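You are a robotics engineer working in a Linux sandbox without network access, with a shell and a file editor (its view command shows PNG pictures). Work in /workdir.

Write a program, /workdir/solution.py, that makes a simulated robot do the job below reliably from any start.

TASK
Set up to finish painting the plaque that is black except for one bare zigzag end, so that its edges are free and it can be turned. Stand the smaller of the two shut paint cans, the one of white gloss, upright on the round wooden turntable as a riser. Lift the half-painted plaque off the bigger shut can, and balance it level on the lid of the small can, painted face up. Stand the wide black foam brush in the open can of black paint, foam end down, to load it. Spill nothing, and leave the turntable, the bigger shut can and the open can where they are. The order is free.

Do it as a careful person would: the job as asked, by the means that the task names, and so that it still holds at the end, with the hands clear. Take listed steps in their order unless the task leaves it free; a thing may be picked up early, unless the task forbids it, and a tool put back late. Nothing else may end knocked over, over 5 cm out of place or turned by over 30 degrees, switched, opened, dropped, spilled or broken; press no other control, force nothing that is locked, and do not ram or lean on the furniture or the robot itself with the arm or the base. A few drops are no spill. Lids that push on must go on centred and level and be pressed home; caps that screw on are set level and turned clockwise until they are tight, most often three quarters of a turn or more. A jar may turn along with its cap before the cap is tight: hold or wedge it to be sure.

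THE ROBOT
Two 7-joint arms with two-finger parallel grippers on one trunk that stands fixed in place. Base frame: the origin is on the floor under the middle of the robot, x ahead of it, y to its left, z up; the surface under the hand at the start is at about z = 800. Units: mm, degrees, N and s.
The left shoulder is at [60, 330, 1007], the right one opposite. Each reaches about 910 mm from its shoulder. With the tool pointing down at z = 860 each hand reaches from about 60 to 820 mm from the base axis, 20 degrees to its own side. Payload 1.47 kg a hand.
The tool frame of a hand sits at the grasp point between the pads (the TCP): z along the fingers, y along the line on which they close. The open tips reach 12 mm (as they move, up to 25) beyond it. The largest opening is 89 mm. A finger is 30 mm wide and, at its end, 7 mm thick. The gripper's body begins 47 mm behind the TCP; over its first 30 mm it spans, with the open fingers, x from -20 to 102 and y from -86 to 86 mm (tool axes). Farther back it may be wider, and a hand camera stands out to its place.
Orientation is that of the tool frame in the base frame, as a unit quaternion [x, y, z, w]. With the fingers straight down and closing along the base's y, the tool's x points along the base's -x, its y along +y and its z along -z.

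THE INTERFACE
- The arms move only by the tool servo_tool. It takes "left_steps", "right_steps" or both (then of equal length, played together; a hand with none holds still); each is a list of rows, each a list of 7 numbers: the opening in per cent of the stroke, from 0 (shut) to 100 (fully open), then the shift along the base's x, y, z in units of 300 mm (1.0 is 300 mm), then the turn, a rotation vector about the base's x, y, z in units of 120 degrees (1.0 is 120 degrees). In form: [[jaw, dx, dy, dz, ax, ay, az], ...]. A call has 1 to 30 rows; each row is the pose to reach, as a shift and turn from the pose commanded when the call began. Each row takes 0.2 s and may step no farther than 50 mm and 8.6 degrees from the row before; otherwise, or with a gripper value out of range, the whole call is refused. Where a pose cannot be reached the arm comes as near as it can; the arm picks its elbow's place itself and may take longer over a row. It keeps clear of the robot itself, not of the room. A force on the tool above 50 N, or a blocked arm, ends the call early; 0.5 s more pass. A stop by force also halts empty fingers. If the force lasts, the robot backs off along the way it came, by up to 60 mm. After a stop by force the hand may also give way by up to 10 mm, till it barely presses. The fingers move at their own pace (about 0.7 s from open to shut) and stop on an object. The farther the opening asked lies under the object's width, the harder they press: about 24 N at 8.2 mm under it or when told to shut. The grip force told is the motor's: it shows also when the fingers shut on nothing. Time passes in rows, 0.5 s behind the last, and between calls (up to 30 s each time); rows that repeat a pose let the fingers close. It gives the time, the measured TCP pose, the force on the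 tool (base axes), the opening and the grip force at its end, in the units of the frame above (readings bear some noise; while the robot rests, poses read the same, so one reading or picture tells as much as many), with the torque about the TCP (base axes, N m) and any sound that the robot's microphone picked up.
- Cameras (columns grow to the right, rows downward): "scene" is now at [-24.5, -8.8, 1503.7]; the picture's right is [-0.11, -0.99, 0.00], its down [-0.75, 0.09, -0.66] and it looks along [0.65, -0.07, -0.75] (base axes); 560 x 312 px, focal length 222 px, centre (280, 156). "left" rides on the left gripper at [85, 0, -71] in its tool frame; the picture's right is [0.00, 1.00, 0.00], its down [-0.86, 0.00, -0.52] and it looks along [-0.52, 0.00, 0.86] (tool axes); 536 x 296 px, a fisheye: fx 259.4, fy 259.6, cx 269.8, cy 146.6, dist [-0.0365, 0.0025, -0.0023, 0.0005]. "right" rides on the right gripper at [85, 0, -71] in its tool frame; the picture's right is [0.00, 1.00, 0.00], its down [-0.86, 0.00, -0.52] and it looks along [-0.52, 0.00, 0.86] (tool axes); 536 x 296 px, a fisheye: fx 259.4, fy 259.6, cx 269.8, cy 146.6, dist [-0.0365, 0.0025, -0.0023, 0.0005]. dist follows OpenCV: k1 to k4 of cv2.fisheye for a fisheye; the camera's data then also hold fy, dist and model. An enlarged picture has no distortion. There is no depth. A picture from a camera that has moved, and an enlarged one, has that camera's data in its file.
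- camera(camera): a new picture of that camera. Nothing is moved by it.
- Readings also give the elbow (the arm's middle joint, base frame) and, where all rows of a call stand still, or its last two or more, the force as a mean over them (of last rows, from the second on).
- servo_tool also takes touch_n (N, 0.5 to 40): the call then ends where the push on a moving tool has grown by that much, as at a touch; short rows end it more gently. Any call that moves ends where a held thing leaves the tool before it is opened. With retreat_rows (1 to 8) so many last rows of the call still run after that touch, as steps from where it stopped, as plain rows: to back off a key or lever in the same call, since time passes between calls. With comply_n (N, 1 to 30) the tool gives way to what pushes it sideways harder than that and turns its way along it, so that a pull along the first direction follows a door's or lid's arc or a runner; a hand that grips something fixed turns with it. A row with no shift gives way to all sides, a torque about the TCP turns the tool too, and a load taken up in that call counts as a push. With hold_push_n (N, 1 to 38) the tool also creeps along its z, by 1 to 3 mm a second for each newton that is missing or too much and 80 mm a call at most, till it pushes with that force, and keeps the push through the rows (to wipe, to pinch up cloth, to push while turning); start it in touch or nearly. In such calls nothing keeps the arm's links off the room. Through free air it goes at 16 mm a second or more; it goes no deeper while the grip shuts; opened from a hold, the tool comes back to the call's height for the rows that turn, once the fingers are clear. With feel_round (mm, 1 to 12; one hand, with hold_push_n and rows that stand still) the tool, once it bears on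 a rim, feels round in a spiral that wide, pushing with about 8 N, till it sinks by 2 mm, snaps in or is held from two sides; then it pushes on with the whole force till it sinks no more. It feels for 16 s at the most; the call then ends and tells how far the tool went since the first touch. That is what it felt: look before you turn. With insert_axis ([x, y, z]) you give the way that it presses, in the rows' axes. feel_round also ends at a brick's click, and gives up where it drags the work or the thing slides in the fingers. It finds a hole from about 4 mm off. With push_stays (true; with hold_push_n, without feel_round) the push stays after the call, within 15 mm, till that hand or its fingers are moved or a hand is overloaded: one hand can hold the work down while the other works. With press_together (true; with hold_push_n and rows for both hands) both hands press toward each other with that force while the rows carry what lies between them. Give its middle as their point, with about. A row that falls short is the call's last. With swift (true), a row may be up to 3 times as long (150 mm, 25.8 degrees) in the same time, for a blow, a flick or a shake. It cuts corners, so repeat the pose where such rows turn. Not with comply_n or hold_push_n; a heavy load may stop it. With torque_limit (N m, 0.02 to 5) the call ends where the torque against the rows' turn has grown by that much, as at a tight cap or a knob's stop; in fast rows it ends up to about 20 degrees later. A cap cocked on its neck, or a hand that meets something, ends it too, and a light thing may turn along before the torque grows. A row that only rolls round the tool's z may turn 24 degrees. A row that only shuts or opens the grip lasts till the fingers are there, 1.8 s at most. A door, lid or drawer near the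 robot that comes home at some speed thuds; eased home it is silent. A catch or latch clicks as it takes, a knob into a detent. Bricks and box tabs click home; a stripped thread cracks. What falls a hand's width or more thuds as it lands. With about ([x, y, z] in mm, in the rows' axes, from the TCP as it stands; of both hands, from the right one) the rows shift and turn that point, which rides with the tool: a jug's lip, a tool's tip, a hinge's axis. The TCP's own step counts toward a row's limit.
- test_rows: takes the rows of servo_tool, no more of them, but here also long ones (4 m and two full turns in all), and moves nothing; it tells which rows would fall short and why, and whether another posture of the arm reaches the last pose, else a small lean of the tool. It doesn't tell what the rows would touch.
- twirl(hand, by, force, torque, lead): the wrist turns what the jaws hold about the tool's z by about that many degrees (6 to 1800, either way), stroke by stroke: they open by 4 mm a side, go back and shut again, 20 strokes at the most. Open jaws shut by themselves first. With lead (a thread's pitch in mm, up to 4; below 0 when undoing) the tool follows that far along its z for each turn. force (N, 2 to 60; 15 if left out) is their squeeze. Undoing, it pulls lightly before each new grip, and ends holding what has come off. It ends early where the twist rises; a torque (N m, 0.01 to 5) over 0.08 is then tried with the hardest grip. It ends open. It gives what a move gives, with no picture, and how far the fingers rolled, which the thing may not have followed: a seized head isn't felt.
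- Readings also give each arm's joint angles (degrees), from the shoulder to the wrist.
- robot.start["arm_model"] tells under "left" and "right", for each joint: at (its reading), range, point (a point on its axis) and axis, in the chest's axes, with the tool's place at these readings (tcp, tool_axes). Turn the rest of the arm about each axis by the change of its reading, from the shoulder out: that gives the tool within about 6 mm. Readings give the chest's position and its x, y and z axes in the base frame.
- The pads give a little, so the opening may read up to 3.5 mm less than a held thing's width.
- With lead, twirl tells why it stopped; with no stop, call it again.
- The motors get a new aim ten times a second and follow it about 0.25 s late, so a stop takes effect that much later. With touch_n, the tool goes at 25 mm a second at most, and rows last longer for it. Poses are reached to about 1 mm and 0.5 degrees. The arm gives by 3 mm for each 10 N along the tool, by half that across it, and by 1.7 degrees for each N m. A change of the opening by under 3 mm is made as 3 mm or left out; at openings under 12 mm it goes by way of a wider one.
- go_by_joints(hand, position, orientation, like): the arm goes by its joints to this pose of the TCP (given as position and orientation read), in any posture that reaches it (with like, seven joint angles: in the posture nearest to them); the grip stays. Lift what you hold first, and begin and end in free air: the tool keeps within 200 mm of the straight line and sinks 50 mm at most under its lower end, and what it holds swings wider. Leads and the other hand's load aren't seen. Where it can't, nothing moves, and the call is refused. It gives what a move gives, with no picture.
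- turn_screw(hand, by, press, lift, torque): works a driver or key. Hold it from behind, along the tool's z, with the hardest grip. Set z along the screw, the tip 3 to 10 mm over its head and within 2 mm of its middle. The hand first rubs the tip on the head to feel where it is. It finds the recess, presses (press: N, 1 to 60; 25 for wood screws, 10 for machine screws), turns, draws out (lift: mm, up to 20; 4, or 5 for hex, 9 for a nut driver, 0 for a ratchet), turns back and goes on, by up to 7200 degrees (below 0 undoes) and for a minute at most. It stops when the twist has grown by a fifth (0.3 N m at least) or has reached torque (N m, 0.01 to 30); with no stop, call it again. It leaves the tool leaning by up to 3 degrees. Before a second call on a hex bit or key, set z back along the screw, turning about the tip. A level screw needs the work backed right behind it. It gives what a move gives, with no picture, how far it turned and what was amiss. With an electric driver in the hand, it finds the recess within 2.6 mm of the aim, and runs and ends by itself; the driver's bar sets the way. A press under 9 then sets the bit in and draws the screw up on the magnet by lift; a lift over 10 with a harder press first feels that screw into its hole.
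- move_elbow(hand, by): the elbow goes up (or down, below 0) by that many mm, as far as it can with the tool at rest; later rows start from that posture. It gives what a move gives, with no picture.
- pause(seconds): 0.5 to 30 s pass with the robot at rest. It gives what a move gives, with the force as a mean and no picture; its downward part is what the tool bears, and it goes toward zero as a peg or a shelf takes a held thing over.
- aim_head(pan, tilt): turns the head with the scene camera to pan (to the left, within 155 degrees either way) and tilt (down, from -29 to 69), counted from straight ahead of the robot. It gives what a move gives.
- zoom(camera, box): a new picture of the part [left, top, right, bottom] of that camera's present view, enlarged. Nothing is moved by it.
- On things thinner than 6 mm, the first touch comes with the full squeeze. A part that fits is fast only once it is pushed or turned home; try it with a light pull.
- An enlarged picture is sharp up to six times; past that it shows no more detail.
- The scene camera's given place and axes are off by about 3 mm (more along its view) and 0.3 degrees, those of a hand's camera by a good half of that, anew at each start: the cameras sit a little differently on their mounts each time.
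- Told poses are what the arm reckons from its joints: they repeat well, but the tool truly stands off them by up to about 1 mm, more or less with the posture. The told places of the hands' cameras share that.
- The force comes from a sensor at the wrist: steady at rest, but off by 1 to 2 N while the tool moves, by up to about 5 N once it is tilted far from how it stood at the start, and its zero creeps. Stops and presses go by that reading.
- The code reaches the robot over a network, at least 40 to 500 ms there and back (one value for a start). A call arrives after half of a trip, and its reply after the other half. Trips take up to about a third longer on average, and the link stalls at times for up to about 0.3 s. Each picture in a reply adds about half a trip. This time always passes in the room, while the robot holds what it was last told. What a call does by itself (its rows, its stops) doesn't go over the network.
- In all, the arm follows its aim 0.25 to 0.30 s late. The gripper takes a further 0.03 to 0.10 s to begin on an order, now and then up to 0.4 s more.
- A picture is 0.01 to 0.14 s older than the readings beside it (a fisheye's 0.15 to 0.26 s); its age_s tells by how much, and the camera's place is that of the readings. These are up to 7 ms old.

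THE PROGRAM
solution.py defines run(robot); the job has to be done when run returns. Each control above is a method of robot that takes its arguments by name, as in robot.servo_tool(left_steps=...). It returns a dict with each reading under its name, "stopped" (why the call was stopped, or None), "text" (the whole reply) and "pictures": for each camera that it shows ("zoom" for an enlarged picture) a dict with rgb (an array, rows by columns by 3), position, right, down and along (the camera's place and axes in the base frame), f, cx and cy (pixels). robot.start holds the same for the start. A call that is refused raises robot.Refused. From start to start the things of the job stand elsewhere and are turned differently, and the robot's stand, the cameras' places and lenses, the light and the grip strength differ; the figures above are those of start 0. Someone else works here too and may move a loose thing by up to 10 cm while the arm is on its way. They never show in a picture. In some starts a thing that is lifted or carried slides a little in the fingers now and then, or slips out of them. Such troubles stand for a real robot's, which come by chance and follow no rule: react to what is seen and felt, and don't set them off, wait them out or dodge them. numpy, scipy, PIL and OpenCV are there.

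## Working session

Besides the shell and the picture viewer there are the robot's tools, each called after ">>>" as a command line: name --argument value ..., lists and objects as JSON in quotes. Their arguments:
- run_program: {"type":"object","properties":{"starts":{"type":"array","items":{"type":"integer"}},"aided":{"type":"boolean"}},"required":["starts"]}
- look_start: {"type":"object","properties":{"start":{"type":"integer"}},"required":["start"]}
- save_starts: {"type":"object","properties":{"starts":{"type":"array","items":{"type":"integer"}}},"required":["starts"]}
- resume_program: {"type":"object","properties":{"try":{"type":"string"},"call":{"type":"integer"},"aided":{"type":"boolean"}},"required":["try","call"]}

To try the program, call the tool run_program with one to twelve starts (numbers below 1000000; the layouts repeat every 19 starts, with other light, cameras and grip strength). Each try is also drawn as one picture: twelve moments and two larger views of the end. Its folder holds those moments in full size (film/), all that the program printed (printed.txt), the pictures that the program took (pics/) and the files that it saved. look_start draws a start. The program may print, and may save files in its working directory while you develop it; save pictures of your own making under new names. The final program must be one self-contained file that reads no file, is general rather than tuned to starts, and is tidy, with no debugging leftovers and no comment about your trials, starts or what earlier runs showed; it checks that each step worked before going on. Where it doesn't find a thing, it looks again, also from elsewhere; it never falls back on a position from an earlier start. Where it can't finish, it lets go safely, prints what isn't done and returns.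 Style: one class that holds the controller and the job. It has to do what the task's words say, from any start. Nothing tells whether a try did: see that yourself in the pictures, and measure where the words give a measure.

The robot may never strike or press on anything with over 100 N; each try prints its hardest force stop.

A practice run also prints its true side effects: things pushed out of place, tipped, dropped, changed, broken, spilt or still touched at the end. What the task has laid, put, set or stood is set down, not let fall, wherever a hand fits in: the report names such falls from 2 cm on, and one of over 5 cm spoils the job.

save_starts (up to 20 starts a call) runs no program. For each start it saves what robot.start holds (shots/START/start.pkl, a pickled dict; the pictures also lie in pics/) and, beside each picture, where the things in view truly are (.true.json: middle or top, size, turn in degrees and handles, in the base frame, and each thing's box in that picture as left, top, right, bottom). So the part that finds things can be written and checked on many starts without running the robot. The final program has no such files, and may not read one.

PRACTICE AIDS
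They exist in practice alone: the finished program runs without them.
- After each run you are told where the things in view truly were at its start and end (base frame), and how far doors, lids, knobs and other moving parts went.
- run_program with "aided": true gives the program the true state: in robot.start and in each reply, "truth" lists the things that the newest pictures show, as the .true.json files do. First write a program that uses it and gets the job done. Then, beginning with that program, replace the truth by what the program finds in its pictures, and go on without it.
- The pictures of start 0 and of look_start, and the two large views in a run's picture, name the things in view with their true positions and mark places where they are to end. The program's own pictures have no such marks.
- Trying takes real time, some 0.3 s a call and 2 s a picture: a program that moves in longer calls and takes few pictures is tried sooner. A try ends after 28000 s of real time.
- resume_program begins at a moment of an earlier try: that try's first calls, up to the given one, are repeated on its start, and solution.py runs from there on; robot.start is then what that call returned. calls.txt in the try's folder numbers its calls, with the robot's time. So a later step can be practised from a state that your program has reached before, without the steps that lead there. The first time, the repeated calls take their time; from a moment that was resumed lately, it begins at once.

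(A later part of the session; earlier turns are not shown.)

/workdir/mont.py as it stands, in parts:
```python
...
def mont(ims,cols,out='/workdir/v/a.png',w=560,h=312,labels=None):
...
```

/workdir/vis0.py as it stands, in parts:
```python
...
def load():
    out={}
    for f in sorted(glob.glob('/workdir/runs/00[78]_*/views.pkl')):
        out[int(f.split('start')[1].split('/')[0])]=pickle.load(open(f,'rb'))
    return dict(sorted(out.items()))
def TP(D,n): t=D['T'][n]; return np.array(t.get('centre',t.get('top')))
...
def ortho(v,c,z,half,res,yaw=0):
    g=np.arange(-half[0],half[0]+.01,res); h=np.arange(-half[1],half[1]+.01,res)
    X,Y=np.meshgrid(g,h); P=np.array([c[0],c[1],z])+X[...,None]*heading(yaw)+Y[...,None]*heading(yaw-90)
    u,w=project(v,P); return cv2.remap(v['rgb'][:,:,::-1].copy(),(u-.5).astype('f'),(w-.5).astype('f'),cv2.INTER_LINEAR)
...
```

View /workdir/v/a.png

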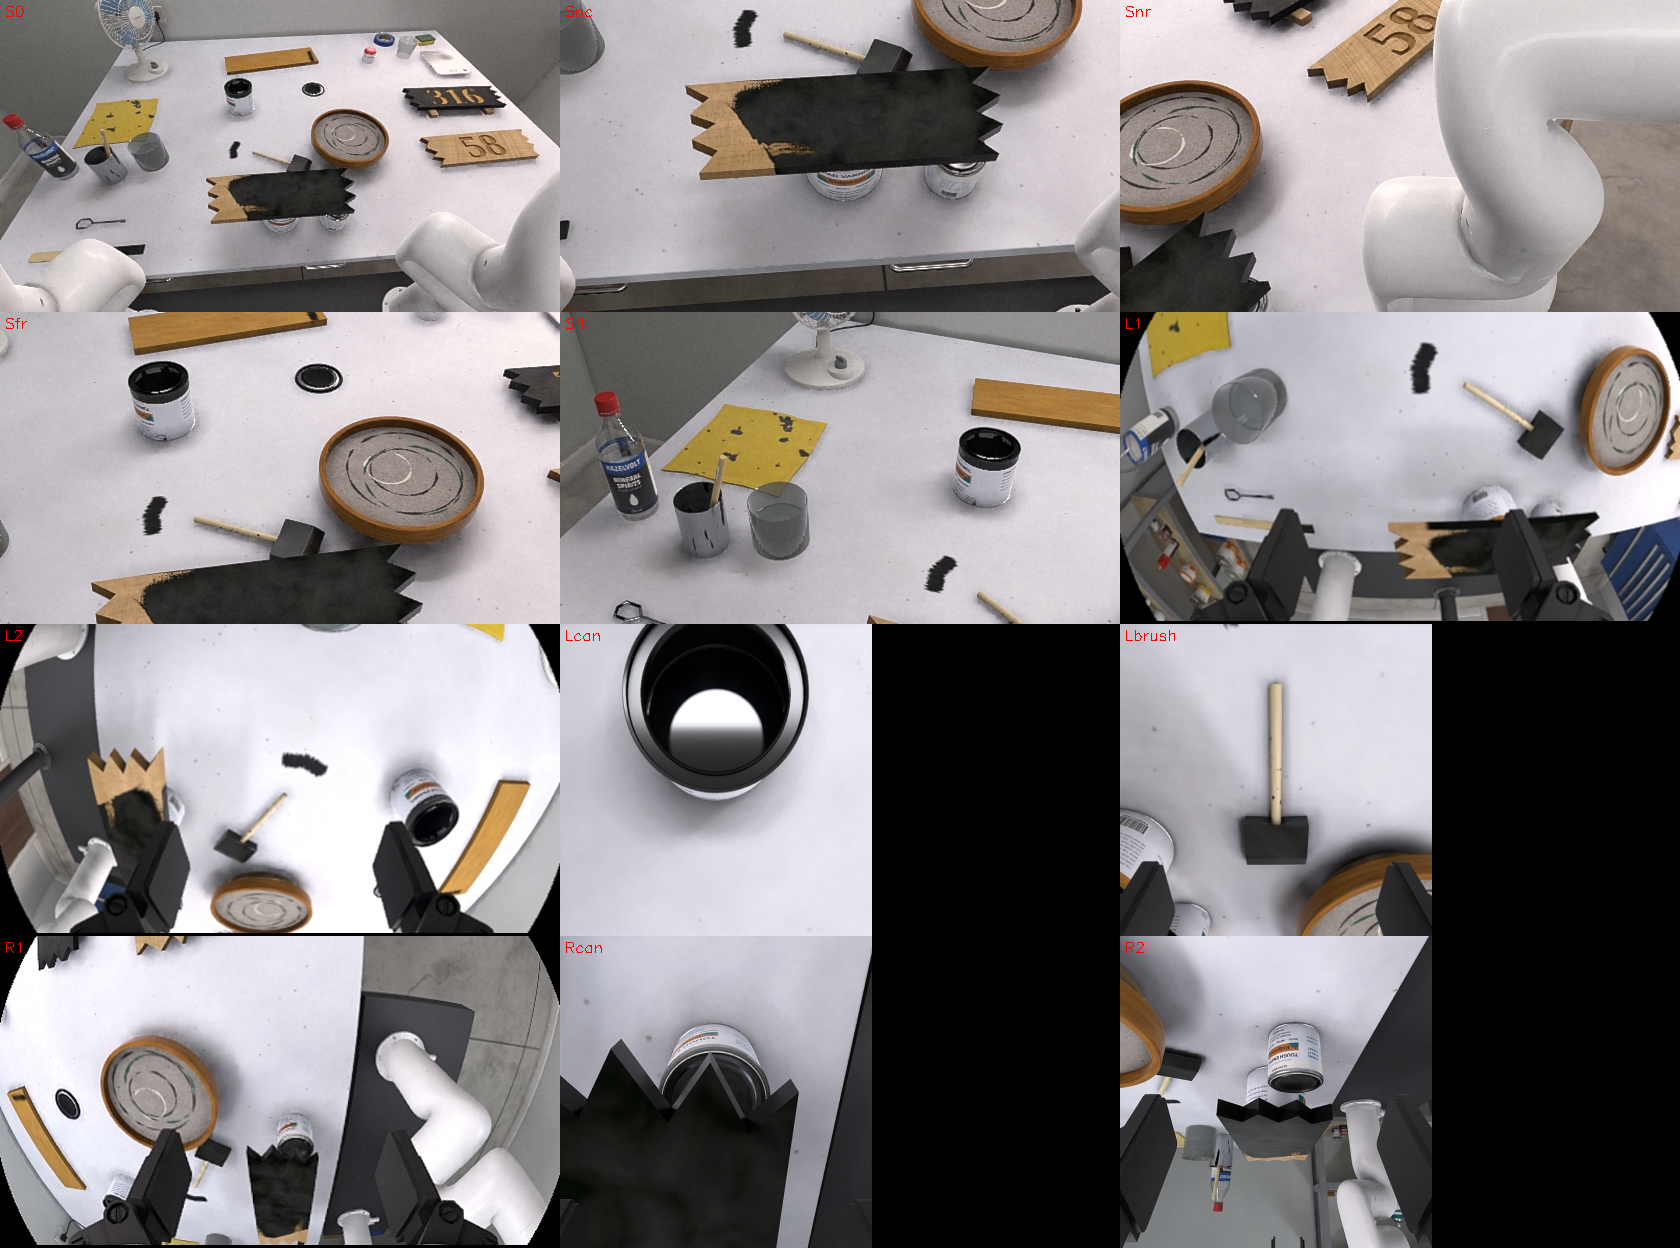

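```bash
cd /workdir; sed -i 's/for s in (0,2,4,8,11,13,16,18):\n        D=DD\[s\]; ims.append(ortho(D\[.V.\]\[.Lcan/X/; 0,/(0,2,4,8,11,13,16,18)/s//(0,2,4,8,12,13,17,18)/' vis0.py; python3 vis0.py && python3 -c "
from vis0 import *
print([s for s,D in load().items() if 'Lcan' not in D['V']],[s for s,D in load().items() if 'Lbrush' not in D['V']])"
```

```text
Traceback (most recent call last):
  File "/workdir/vis0.py", line 22, in <module>
    D=DD[s]; ims.append(ortho(D['V']['Lcan'],TP(D,'black enamel can'),909,(70,70),.5))
                              ~~~~~~^^^^^^^^
KeyError: 'Lcan'
```

View /workdir/v/a.png

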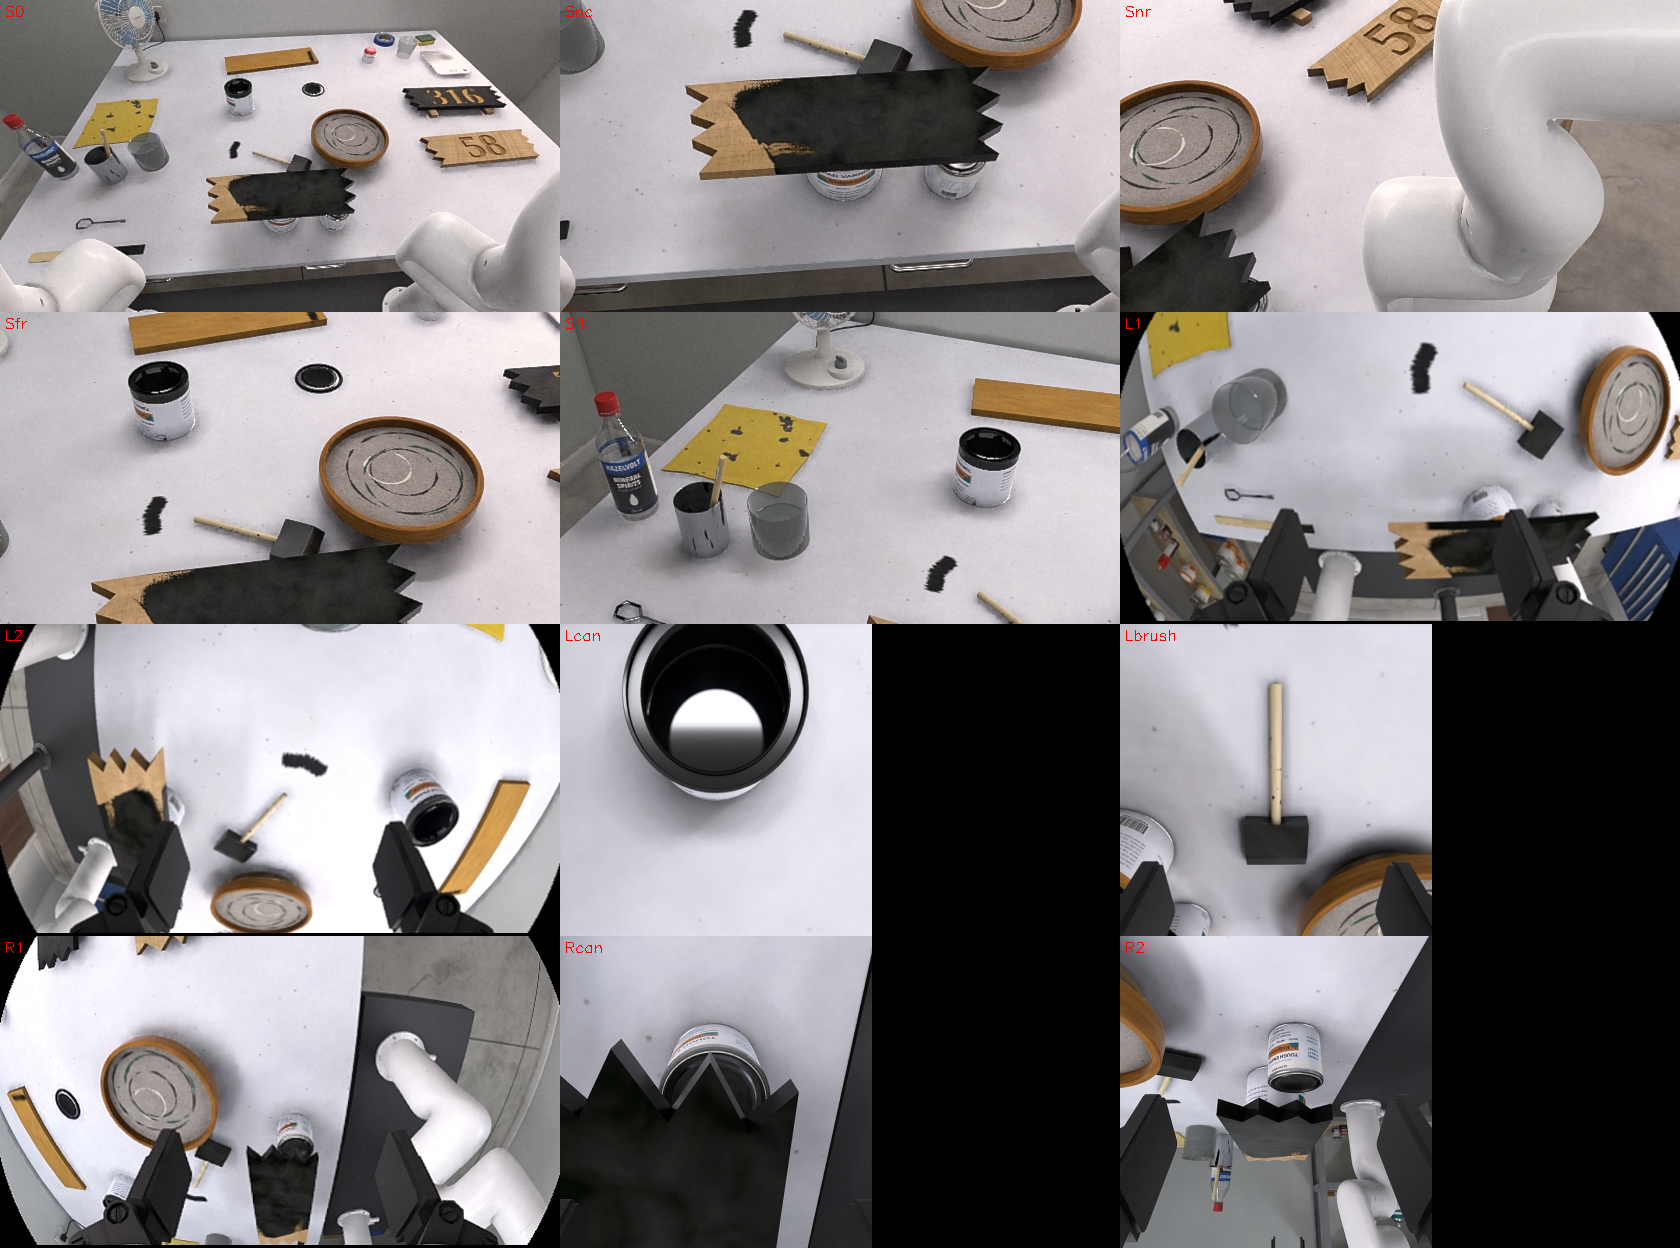

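```bash
cd /workdir && ls && cat core0.py && cat vis0.py
```

```text
__pycache__
core0.py
data
kin.py
lib0.py
mont.py
pics
runs
shots
solution.py
start0
t1.py
tab.py
v
vis0.py
import numpy as np, cv2
from scipy.spatial.transform import Rotation
UP=np.array([0.,0.,1.]); HANDS=('left','right'); SIDE={'left':1,'right':-1}
PARK=np.array([-55.,-15,0,105,0,90,35])
TRANSIT_Z=1060.
def heading(a): a=np.radians(a); return np.array([np.cos(a),np.sin(a),0.])
def unit(v): return np.asarray(v,float)/np.linalg.norm(v)
def frame(z,x):
    z=unit(z); x=unit(x-z*(np.asarray(x)@z)); return np.column_stack([x,np.cross(z,x),z])
def turn(v): return Rotation.from_rotvec(v,degrees=True).as_matrix()
def turn_between(A,B): return Rotation.from_matrix(B@A.T).as_rotvec(degrees=True)
class Core:
    def __init__(s,robot):
        s.robot=robot; s.now=dict(robot.start); s.jaw={h:89. for h in HANDS}
        s.model={}
        for h in HANDS:
            m=robot.start['arm_model'][h]; c=np.array(robot.start['chest position'])
            s.model[h]=dict(at=np.array(m['at']),range=np.array(m['range']),point=np.array(m['point'])+c,axis=np.array([unit(a) for a in m['axis']]),tcp=np.array(m['tcp'])+c,axes=Rotation.from_matrix(np.array(m['tool_axes']).T).as_matrix())
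        s.mount={}
        for h in HANDS:
            p,R=s.pose(h); c=robot.start['pictures'][h]
            s.mount[h]=(R.T@(c['position']-p),R.T@np.column_stack([c['right'],c['down'],c['along']]))
    def call(s,n,**k):
        r=getattr(s.robot,n)(**k); s.now.update(r)
        if 'leant' in r['text']: print('LEANT',n,[l for l in r['text'].split('\n') if 'leant' in l])
        return r
    def pose(s,h): return np.array(s.now[h+'_position']),Rotation.from_quat(s.now[h+'_orientation']).as_matrix()
    def joints(s,h): return np.array(s.now[h+'_joint angles'])
    def forward(s,h,q):
        m=s.model[h]; T=Rotation.from_rotvec(m['axis']*(q-m['at'])[:,None],degrees=True).as_matrix()
        R,t,P,A=np.eye(3),np.zeros(3),[],[]
        for p,a,Ri in zip(m['point'],m['axis'],T):
            P.append(R@p+t); A.append(R@a); t=t+R@(p-Ri@p); R=R@Ri
        return R@m['tcp']+t,R@m['axes'],np.array(P),np.array(A)
    def inverse(s,h,p,R,seed,pull=0.):
        q=np.array(seed,float); lo,hi=s.model[h]['range'].T
        for i in range(60):
            t,Rt,P,A=s.forward(h,q); e=np.r_[(p-t)/300,np.radians(turn_between(Rt,R))]
            settle=i>=25 or not pull
            if settle and np.linalg.norm(e)<2e-3: return q
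            J=np.vstack([np.cross(A,t-P).T/300,A.T]); Ji=J.T@np.linalg.inv(J@J.T+5e-4*np.eye(6))
            d=np.degrees(Ji@e)
            if not settle: d+=pull*(np.eye(7)-Ji@J)@((seed-q)*[.3,.3,1,.3,.3,.3,0])
            q=np.clip(q+d*min(1,20/abs(d).max()),lo+3,hi-3)
    def posture(s,h,p,R,wrist=(0,80)):
        az=-SIDE[h]*np.degrees(np.arctan2(p[1]-330*SIDE[h],p[0]-60))
        Q=[s.inverse(h,np.array(p,float),R,np.array([az,10,0,110,*wrist,q7]),.5) for q7 in (-120,0,120)]
        Q=[q for q in Q if q is not None and q[5]>5]
        return min(Q,key=lambda q:abs(q[2])+abs(q[4]-wrist[0])+.3*abs(q[6])) if Q else None
    def travel(s,h,q1):
        q0=s.joints(h); n=int(np.ceil((abs(q1-q0)*[1,1,1,1,1,1,.4]).max()/45+1e-6))
        for i in range(1,n+1):
            q=q0+(q1-q0)*i/n; p,R=s.forward(h,q)[:2]
            if i<n and p[2]<TRANSIT_Z+40:
                p[2]=TRANSIT_Z+40; q2=s.inverse(h,p,R,q); q=q if q2 is None else q2
            s.call('go_by_joints',hand=h,position=p.tolist(),orientation=Rotation.from_matrix(R).as_quat().tolist(),like=q.tolist())
            d=abs(s.joints(h)-q).max()
            if d>8: print('POSTURE',h,q.round(),s.joints(h).round())
    def move(s,goals,step=35,**kw):
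        D={h:(p-s.pose(h)[0],turn_between(s.pose(h)[1],R)) for h,(p,R) in goals.items()}
        n=max(1,int(np.ceil(max(max(np.linalg.norm(d)/step,np.linalg.norm(w)/6) for d,w in D.values()))))
        k=int(np.ceil(n/30)); n=int(np.ceil(n/k))
        for _ in range(k):
            r=s.call('servo_tool',**{h+'_steps':[[min(100,s.jaw[h]/.889),*(d*i/n/k/300).tolist(),*(w*i/n/k/120).tolist()] for i in range(1,n+1)] for h,(d,w) in D.items()},**kw)
            if r['stopped']: break
        return r['stopped']
    def grip(s,jaws):
        s.jaw.update(jaws); s.call('servo_tool',**{h+'_steps':[[min(100,w/.889),0,0,0,0,0,0]]*3 for h,w in jaws.items()})
    def keep(s,pic):
        pic=dict(pic); pic['arms']={h:(s.joints(h),*s.pose(h),s.now[h+'_width']) for h in HANDS}; pic['truth']=s.now.get('truth'); return pic
    def look_head(s,P,half=None):
        d=np.array(P)-s.robot.start['pictures']['scene']['position']
        s.call('aim_head',pan=float(np.degrees(np.arctan2(d[1],d[0]))),tilt=float(min(68,np.degrees(np.arctan2(-d[2],np.hypot(*d[:2]))))))
        if half is None: return s.keep(s.call('camera',camera='scene')['pictures']['scene'])
        c=s.robot.start['pictures']['scene']; w=min(c['f']*half/np.linalg.norm(d),c['cx']); hh=w*c['cy']/c['cx']
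        return s.keep(s.call('zoom',camera='scene',box=[round(c['cx']-w),round(c['cy']-hh),round(c['cx']+w),round(c['cy']+hh)])['pictures']['zoom'])
    def look_hand(s,h,P=None,half=None):
        if P is None: return s.keep(s.call('camera',camera=h)['pictures'][h])
        p,R=s.pose(h); o,A=s.mount[h]; d=A.T@(R.T@(P-p)-o); c=s.robot.start['pictures'][h]
        r=np.hypot(d[0],d[1]); k=c['f']*np.arctan2(r,d[2])/max(r,1e-6); w=min(140,c['f']*np.arctan(half/np.linalg.norm(d)))
        H,W=c['rgb'].shape[:2]; u=np.clip(c['cx']+k*d[0],w,W-w); v=np.clip(c['cy']+k*d[1],w,H-w)
        return s.keep(s.call('zoom',camera=h,box=[round(u-w),round(v-w),round(u+w),round(v+w)])['pictures']['zoom'])
import pickle,glob,numpy as np,cv2,mont
from core0 import *
def load():
    out={}
    for f in sorted(glob.glob('/workdir/runs/00[78]_*/views.pkl')):
        out[int(f.split('start')[1].split('/')[0])]=pickle.load(open(f,'rb'))
    return dict(sorted(out.items()))
def TP(D,n): t=D['T'][n]; return np.array(t.get('centre',t.get('top')))
def project(v,P):
    d=(P-v['position'])@np.column_stack([v['right'],v['down'],v['along']]); x,y,z=np.moveaxis(d,-1,0)
    if 'dist' in v:
        r=np.hypot(x,y)+1e-9; a=np.arctan2(r,z); k=a*np.polyval([*v['dist'][::-1],1],a*a)/r
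    else: k=1/np.maximum(z,1e-3)
    return v['cx']+v['f']*k*x, v['cy']+v.get('fy',v['f'])*k*y
def ortho(v,c,z,half,res,yaw=0):
    g=np.arange(-half[0],half[0]+.01,res); h=np.arange(-half[1],half[1]+.01,res)
    X,Y=np.meshgrid(g,h); P=np.array([c[0],c[1],z])+X[...,None]*heading(yaw)+Y[...,None]*heading(yaw-90)
    u,w=project(v,P); return cv2.remap(v['rgb'][:,:,::-1].copy(),(u-.5).astype('f'),(w-.5).astype('f'),cv2.INTER_LINEAR)
if __name__=='__main__':
    DD=load(); ims=[]
    for s in (0,2,4,8,12,13,17,18):
        D=DD[s]; ims.append(ortho(D['V']['Lcan'],TP(D,'black enamel can'),909,(70,70),.5))
    for s in (0,2,4,8,11,13,16,18):
        D=DD[s]; ims.append(ortho(D['V']['Rcan'],TP(D,'white enamel can'),873,(70,70),.5))
    mont.mont(ims,8,'v/a.png',200,200)
    a=cv2.imread('v/a.png')
    b=np.hstack([ortho(DD[3]['V'][k],TP(DD[3],'half-painted plaque'),930,(224,80),.56,-90)[:,:800] for k in ('Snc','Lpl')])
    c=np.hstack([cv2.resize(ortho(DD[s]['V']['Lbrush'],TP(DD[s],'wide foam brush'),810,(160,80),.8,DD[s]['T']['wide foam brush']['yaw']),(400,200)) for s in (0,8,9,14)])
    cv2.imwrite('v/a.png',np.vstack([a,b,c]))
```

```bash
cd /workdir && cat solution.py && cat mont.py && ls runs | tail -50
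```

```text
import sys,pickle,os; sys.path.insert(0,'/workdir')
from core0 import *
def run(robot):
    b=Core(robot); V={}; T={}
    def add(n,v):
        V[n]=v
        for t in v['truth']: T[t['name']]=t
    def P(n): t=T[n]; return np.array(t.get('centre',t.get('top')))
    for t in robot.start['truth']: T[t['name']]=t
    for h in HANDS: b.travel(h,PARK)
    add('S0',b.look_head([560,-50,800]))
    add('Snc',b.look_head([330,-30,860],380))
    add('Sfr',b.look_head([640,-100,830],480)); add('Sfl',b.look_head([720,300,850],520))
    b.travel('left',b.posture('left',[600,150,1150],frame(-UP,heading(0)))); add('L1',b.look_hand('left'))
    b.travel('left',b.posture('left',[540,250,1150],frame(-UP,heading(100)))); add('L2',b.look_hand('left'))
    pl=P('half-painted plaque')
    c=P('black enamel can'); z=unit([.15,0,-1]); R=frame(z,heading(180)); 
    q=b.posture('left',c+[-70,0,230],R); 
    if q is not None:
        b.travel('left',q); add('Lcan',b.look_hand('left',c+[0,0,55],90))
    c=P('wide foam brush'); h=heading(T['wide foam brush']['yaw']); g=c-35*h; R=frame(-UP,-h); g[2]=1080
    q=b.posture('left',g,R); 
    if q is not None:
        b.travel('left',q); g[2]=1010; b.move({'left':(g,R)}); add('Lbrush',b.look_hand('left',c+15*h,150)); g[2]=1080; b.move({'left':(g,R)})
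    b.travel('left',b.posture('left',pl+[45,0,270],frame(-UP,heading(180)))); add('Lpl',b.look_hand('left'))
    b.travel('left',PARK)
    R=frame(-UP,heading(-90))
    b.travel('right',b.posture('right',[330,-570,1200],R)); add('R1',b.look_hand('right'))
    c=P('white enamel can'); g=np.array([c[0],c[1],1080.]); b.travel('right',b.posture('right',g,R)); g[2]=1000; b.move({'right':(g,R)}); add('Rcan',b.look_hand('right',c+[0,0,38],90))
    R2=frame([0,.5,-.87],heading(-90)); b.move({'right':(pl+[0,-380,70],R2)}); add('R2',b.look_hand('right',pl+[0,-170,-47],170))
    pickle.dump(dict(V=V,T=T,start={k:v for k,v in robot.start.items()}),open('views.pkl','wb'))
import cv2,sys,glob,numpy as np,os
def mont(ims,cols,out='/workdir/v/a.png',w=560,h=312,labels=None):
    L=[]
    for i,im in enumerate(ims):
        s=min(w/im.shape[1],h/im.shape[0]); im=cv2.resize(im,None,fx=s,fy=s,interpolation=cv2.INTER_AREA if s<1 else cv2.INTER_CUBIC)
        c=np.zeros((h,w,3),np.uint8); c[:im.shape[0],:im.shape[1]]=im[:h,:w]
        if labels: cv2.putText(c,str(labels[i]),(4,16),0,.5,(0,0,255),1)
        L.append(c)
    while len(L)%cols: L.append(np.zeros((h,w,3),np.uint8))
    cv2.imwrite(out,np.vstack([np.hstack(L[i:i+cols]) for i in range(0,len(L),cols)]))
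if __name__=='__main__':
    d=glob.glob(f'/workdir/runs/{sys.argv[1]}*')[0]
    fs=[f for a in sys.argv[3:] for f in sorted(glob.glob(f'{d}/pics/{a}*.png'))]
    mont([cv2.imread(f) for f in fs],int(sys.argv[2]),labels=[os.path.basename(f) for f in fs])
002_start8
003_start3
004_start3
005_start3
006_start15
007_start0
007_start1
007_start2
007_start3
007_start4
007_start5
007_start6
007_start7
007_start8
007_start9
008_start10
008_start11
008_start12
008_start13
008_start14
008_start16
008_start17
008_start18
008_start34
```

```bash
cd /workdir && cat > t2.py <<'E'
from vis0 import *
DD=load(); ims=[]
print({s:('Lcan' in D['V'],'Lbrush' in D['V']) for s,D in DD.items()})
S=[s for s in DD if 'Lcan' in DD[s]['V']][:8]
for s in S:
    D=DD[s]; ims.append(ortho(D['V']['Lcan'],TP(D,'black enamel can'),909,(70,70),.5))
while len(ims)<8: ims.append(np.zeros((20,20,3),np.uint8))
for s in (0,2,4,8,11,13,16,18):
    D=DD[s]; ims.append(ortho(D['V']['Rcan'],TP(D,'white enamel can'),873,(70,70),.5))
mont.mont(ims,8,'v/a.png',200,200)
a=cv2.imread('v/a.png')
b=np.hstack([ortho(DD[3]['V'][k],TP(DD[3],'half-painted plaque'),930,(224,80),.56,-90)[:,:800] for k in ('Snc','Lpl')])
c=np.hstack([cv2.resize(ortho(DD[s]['V']['Lbrush'],TP(DD[s],'wide foam brush'),810,(160,80),.8,DD[s]['T']['wide foam brush']['yaw']),(400,200)) for s in (0,8,9,14)])
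cv2.imwrite('v/a.png',np.vstack([a,b,c]))
E
python3 t2.py
```

```text
{0: (False, True), 1: (False, True), 2: (True, True), 3: (False, True), 4: (False, True), 5: (False, True), 6: (False, True), 7: (False, True), 8: (False, False), 9: (False, True), 10: (False, True), 11: (False, True), 12: (True, True), 13: (False, True), 14: (False, True), 16: (False, True), 17: (False, True), 18: (True, True), 34: (False, True)}Traceback (most recent call last):
  File "/workdir/t2.py", line 13, in <module>
    c=np.hstack([cv2.resize(ortho(DD[s]['V']['Lbrush'],TP(DD[s],'wide foam brush'),810,(160,80),.8,DD[s]['T']['wide foam brush']['yaw']),(400,200)) for s in (0,8,9,14)])
                                  ~~~~~~~~~~^^^^^^^^^^
KeyError: 'Lbrush'
```

```bash
cd /workdir && sed -i 's/for s in (0,8,9,14)/for s in (0,7,9,14)/' t2.py && python3 t2.py
```

```text
{0: (False, True), 1: (False, True), 2: (True, True), 3: (False, True), 4: (False, True), 5: (False, True), 6: (False, True), 7: (False, True), 8: (False, False), 9: (False, True), 10: (False, True), 11: (False, True), 12: (True, True), 13: (False, True), 14: (False, True), 16: (False, True), 17: (False, True), 18: (True, True), 34: (False, True)}
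```

View /workdir/v/a.png

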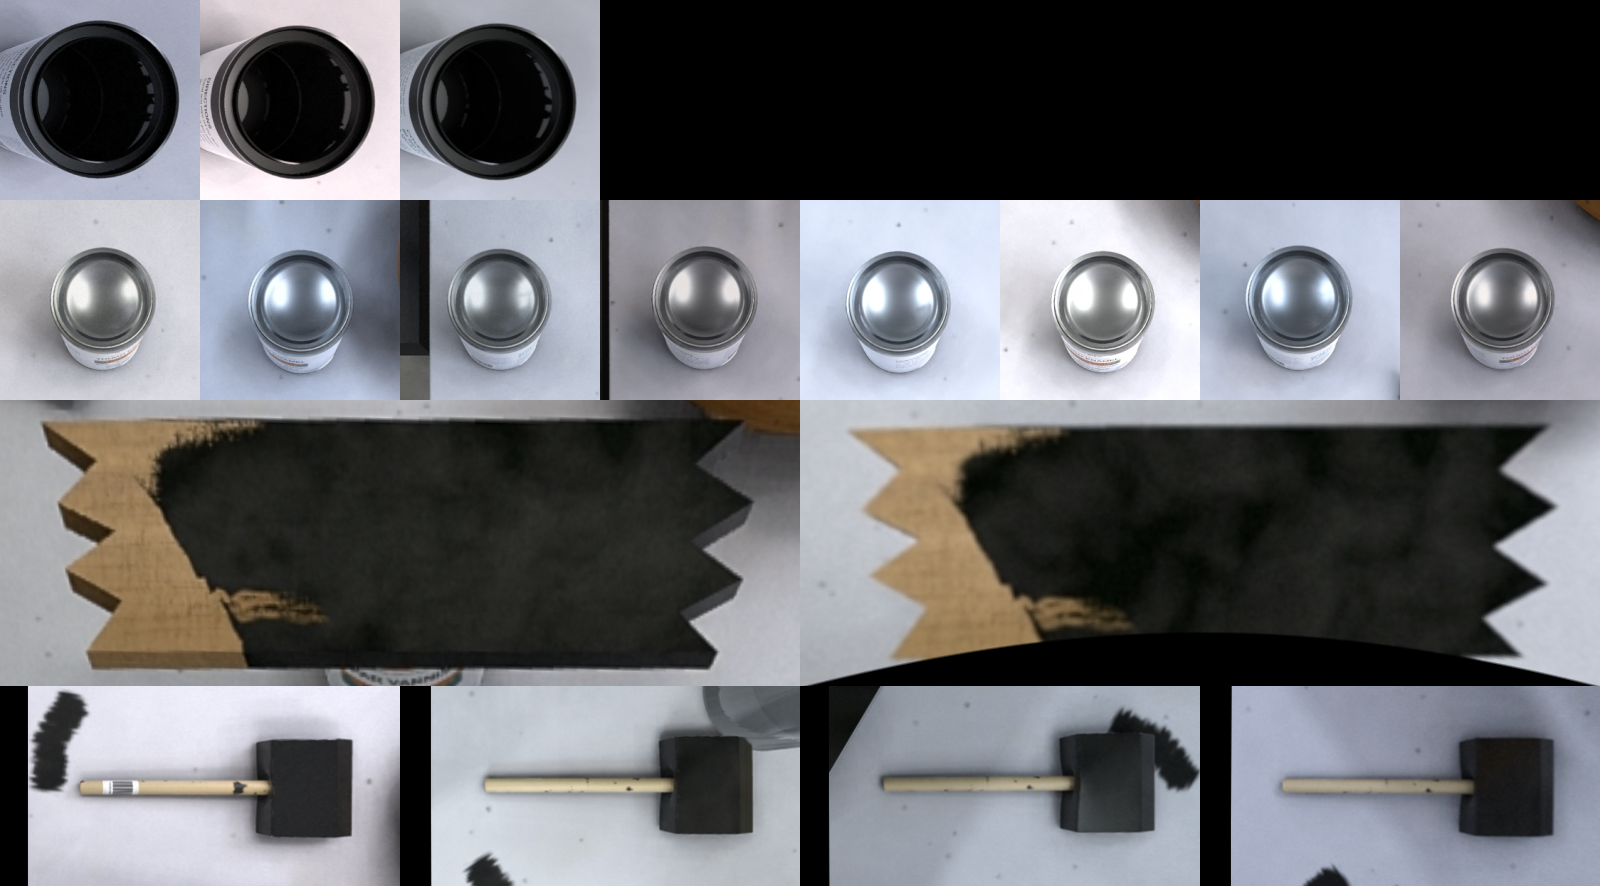

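```bash
cd /workdir && cat > t2.py <<'E'
from vis0 import *
import sys
DD=load(); ims=[]; lab=[]
for s in map(int,sys.argv[1].split(',')):
    for k in sys.argv[2].split(','):
        if k in DD[s]['V']: ims.append(DD[s]['V'][k]['rgb'][:,:,::-1].copy()); lab.append(f'{s} {k}')
mont.mont(ims,int(sys.argv[3]),labels=lab)
E
python3 t2.py 8,9 S0,Snc,Sfr,Sfl,L1,R1 3
```

```text
(no output)
```

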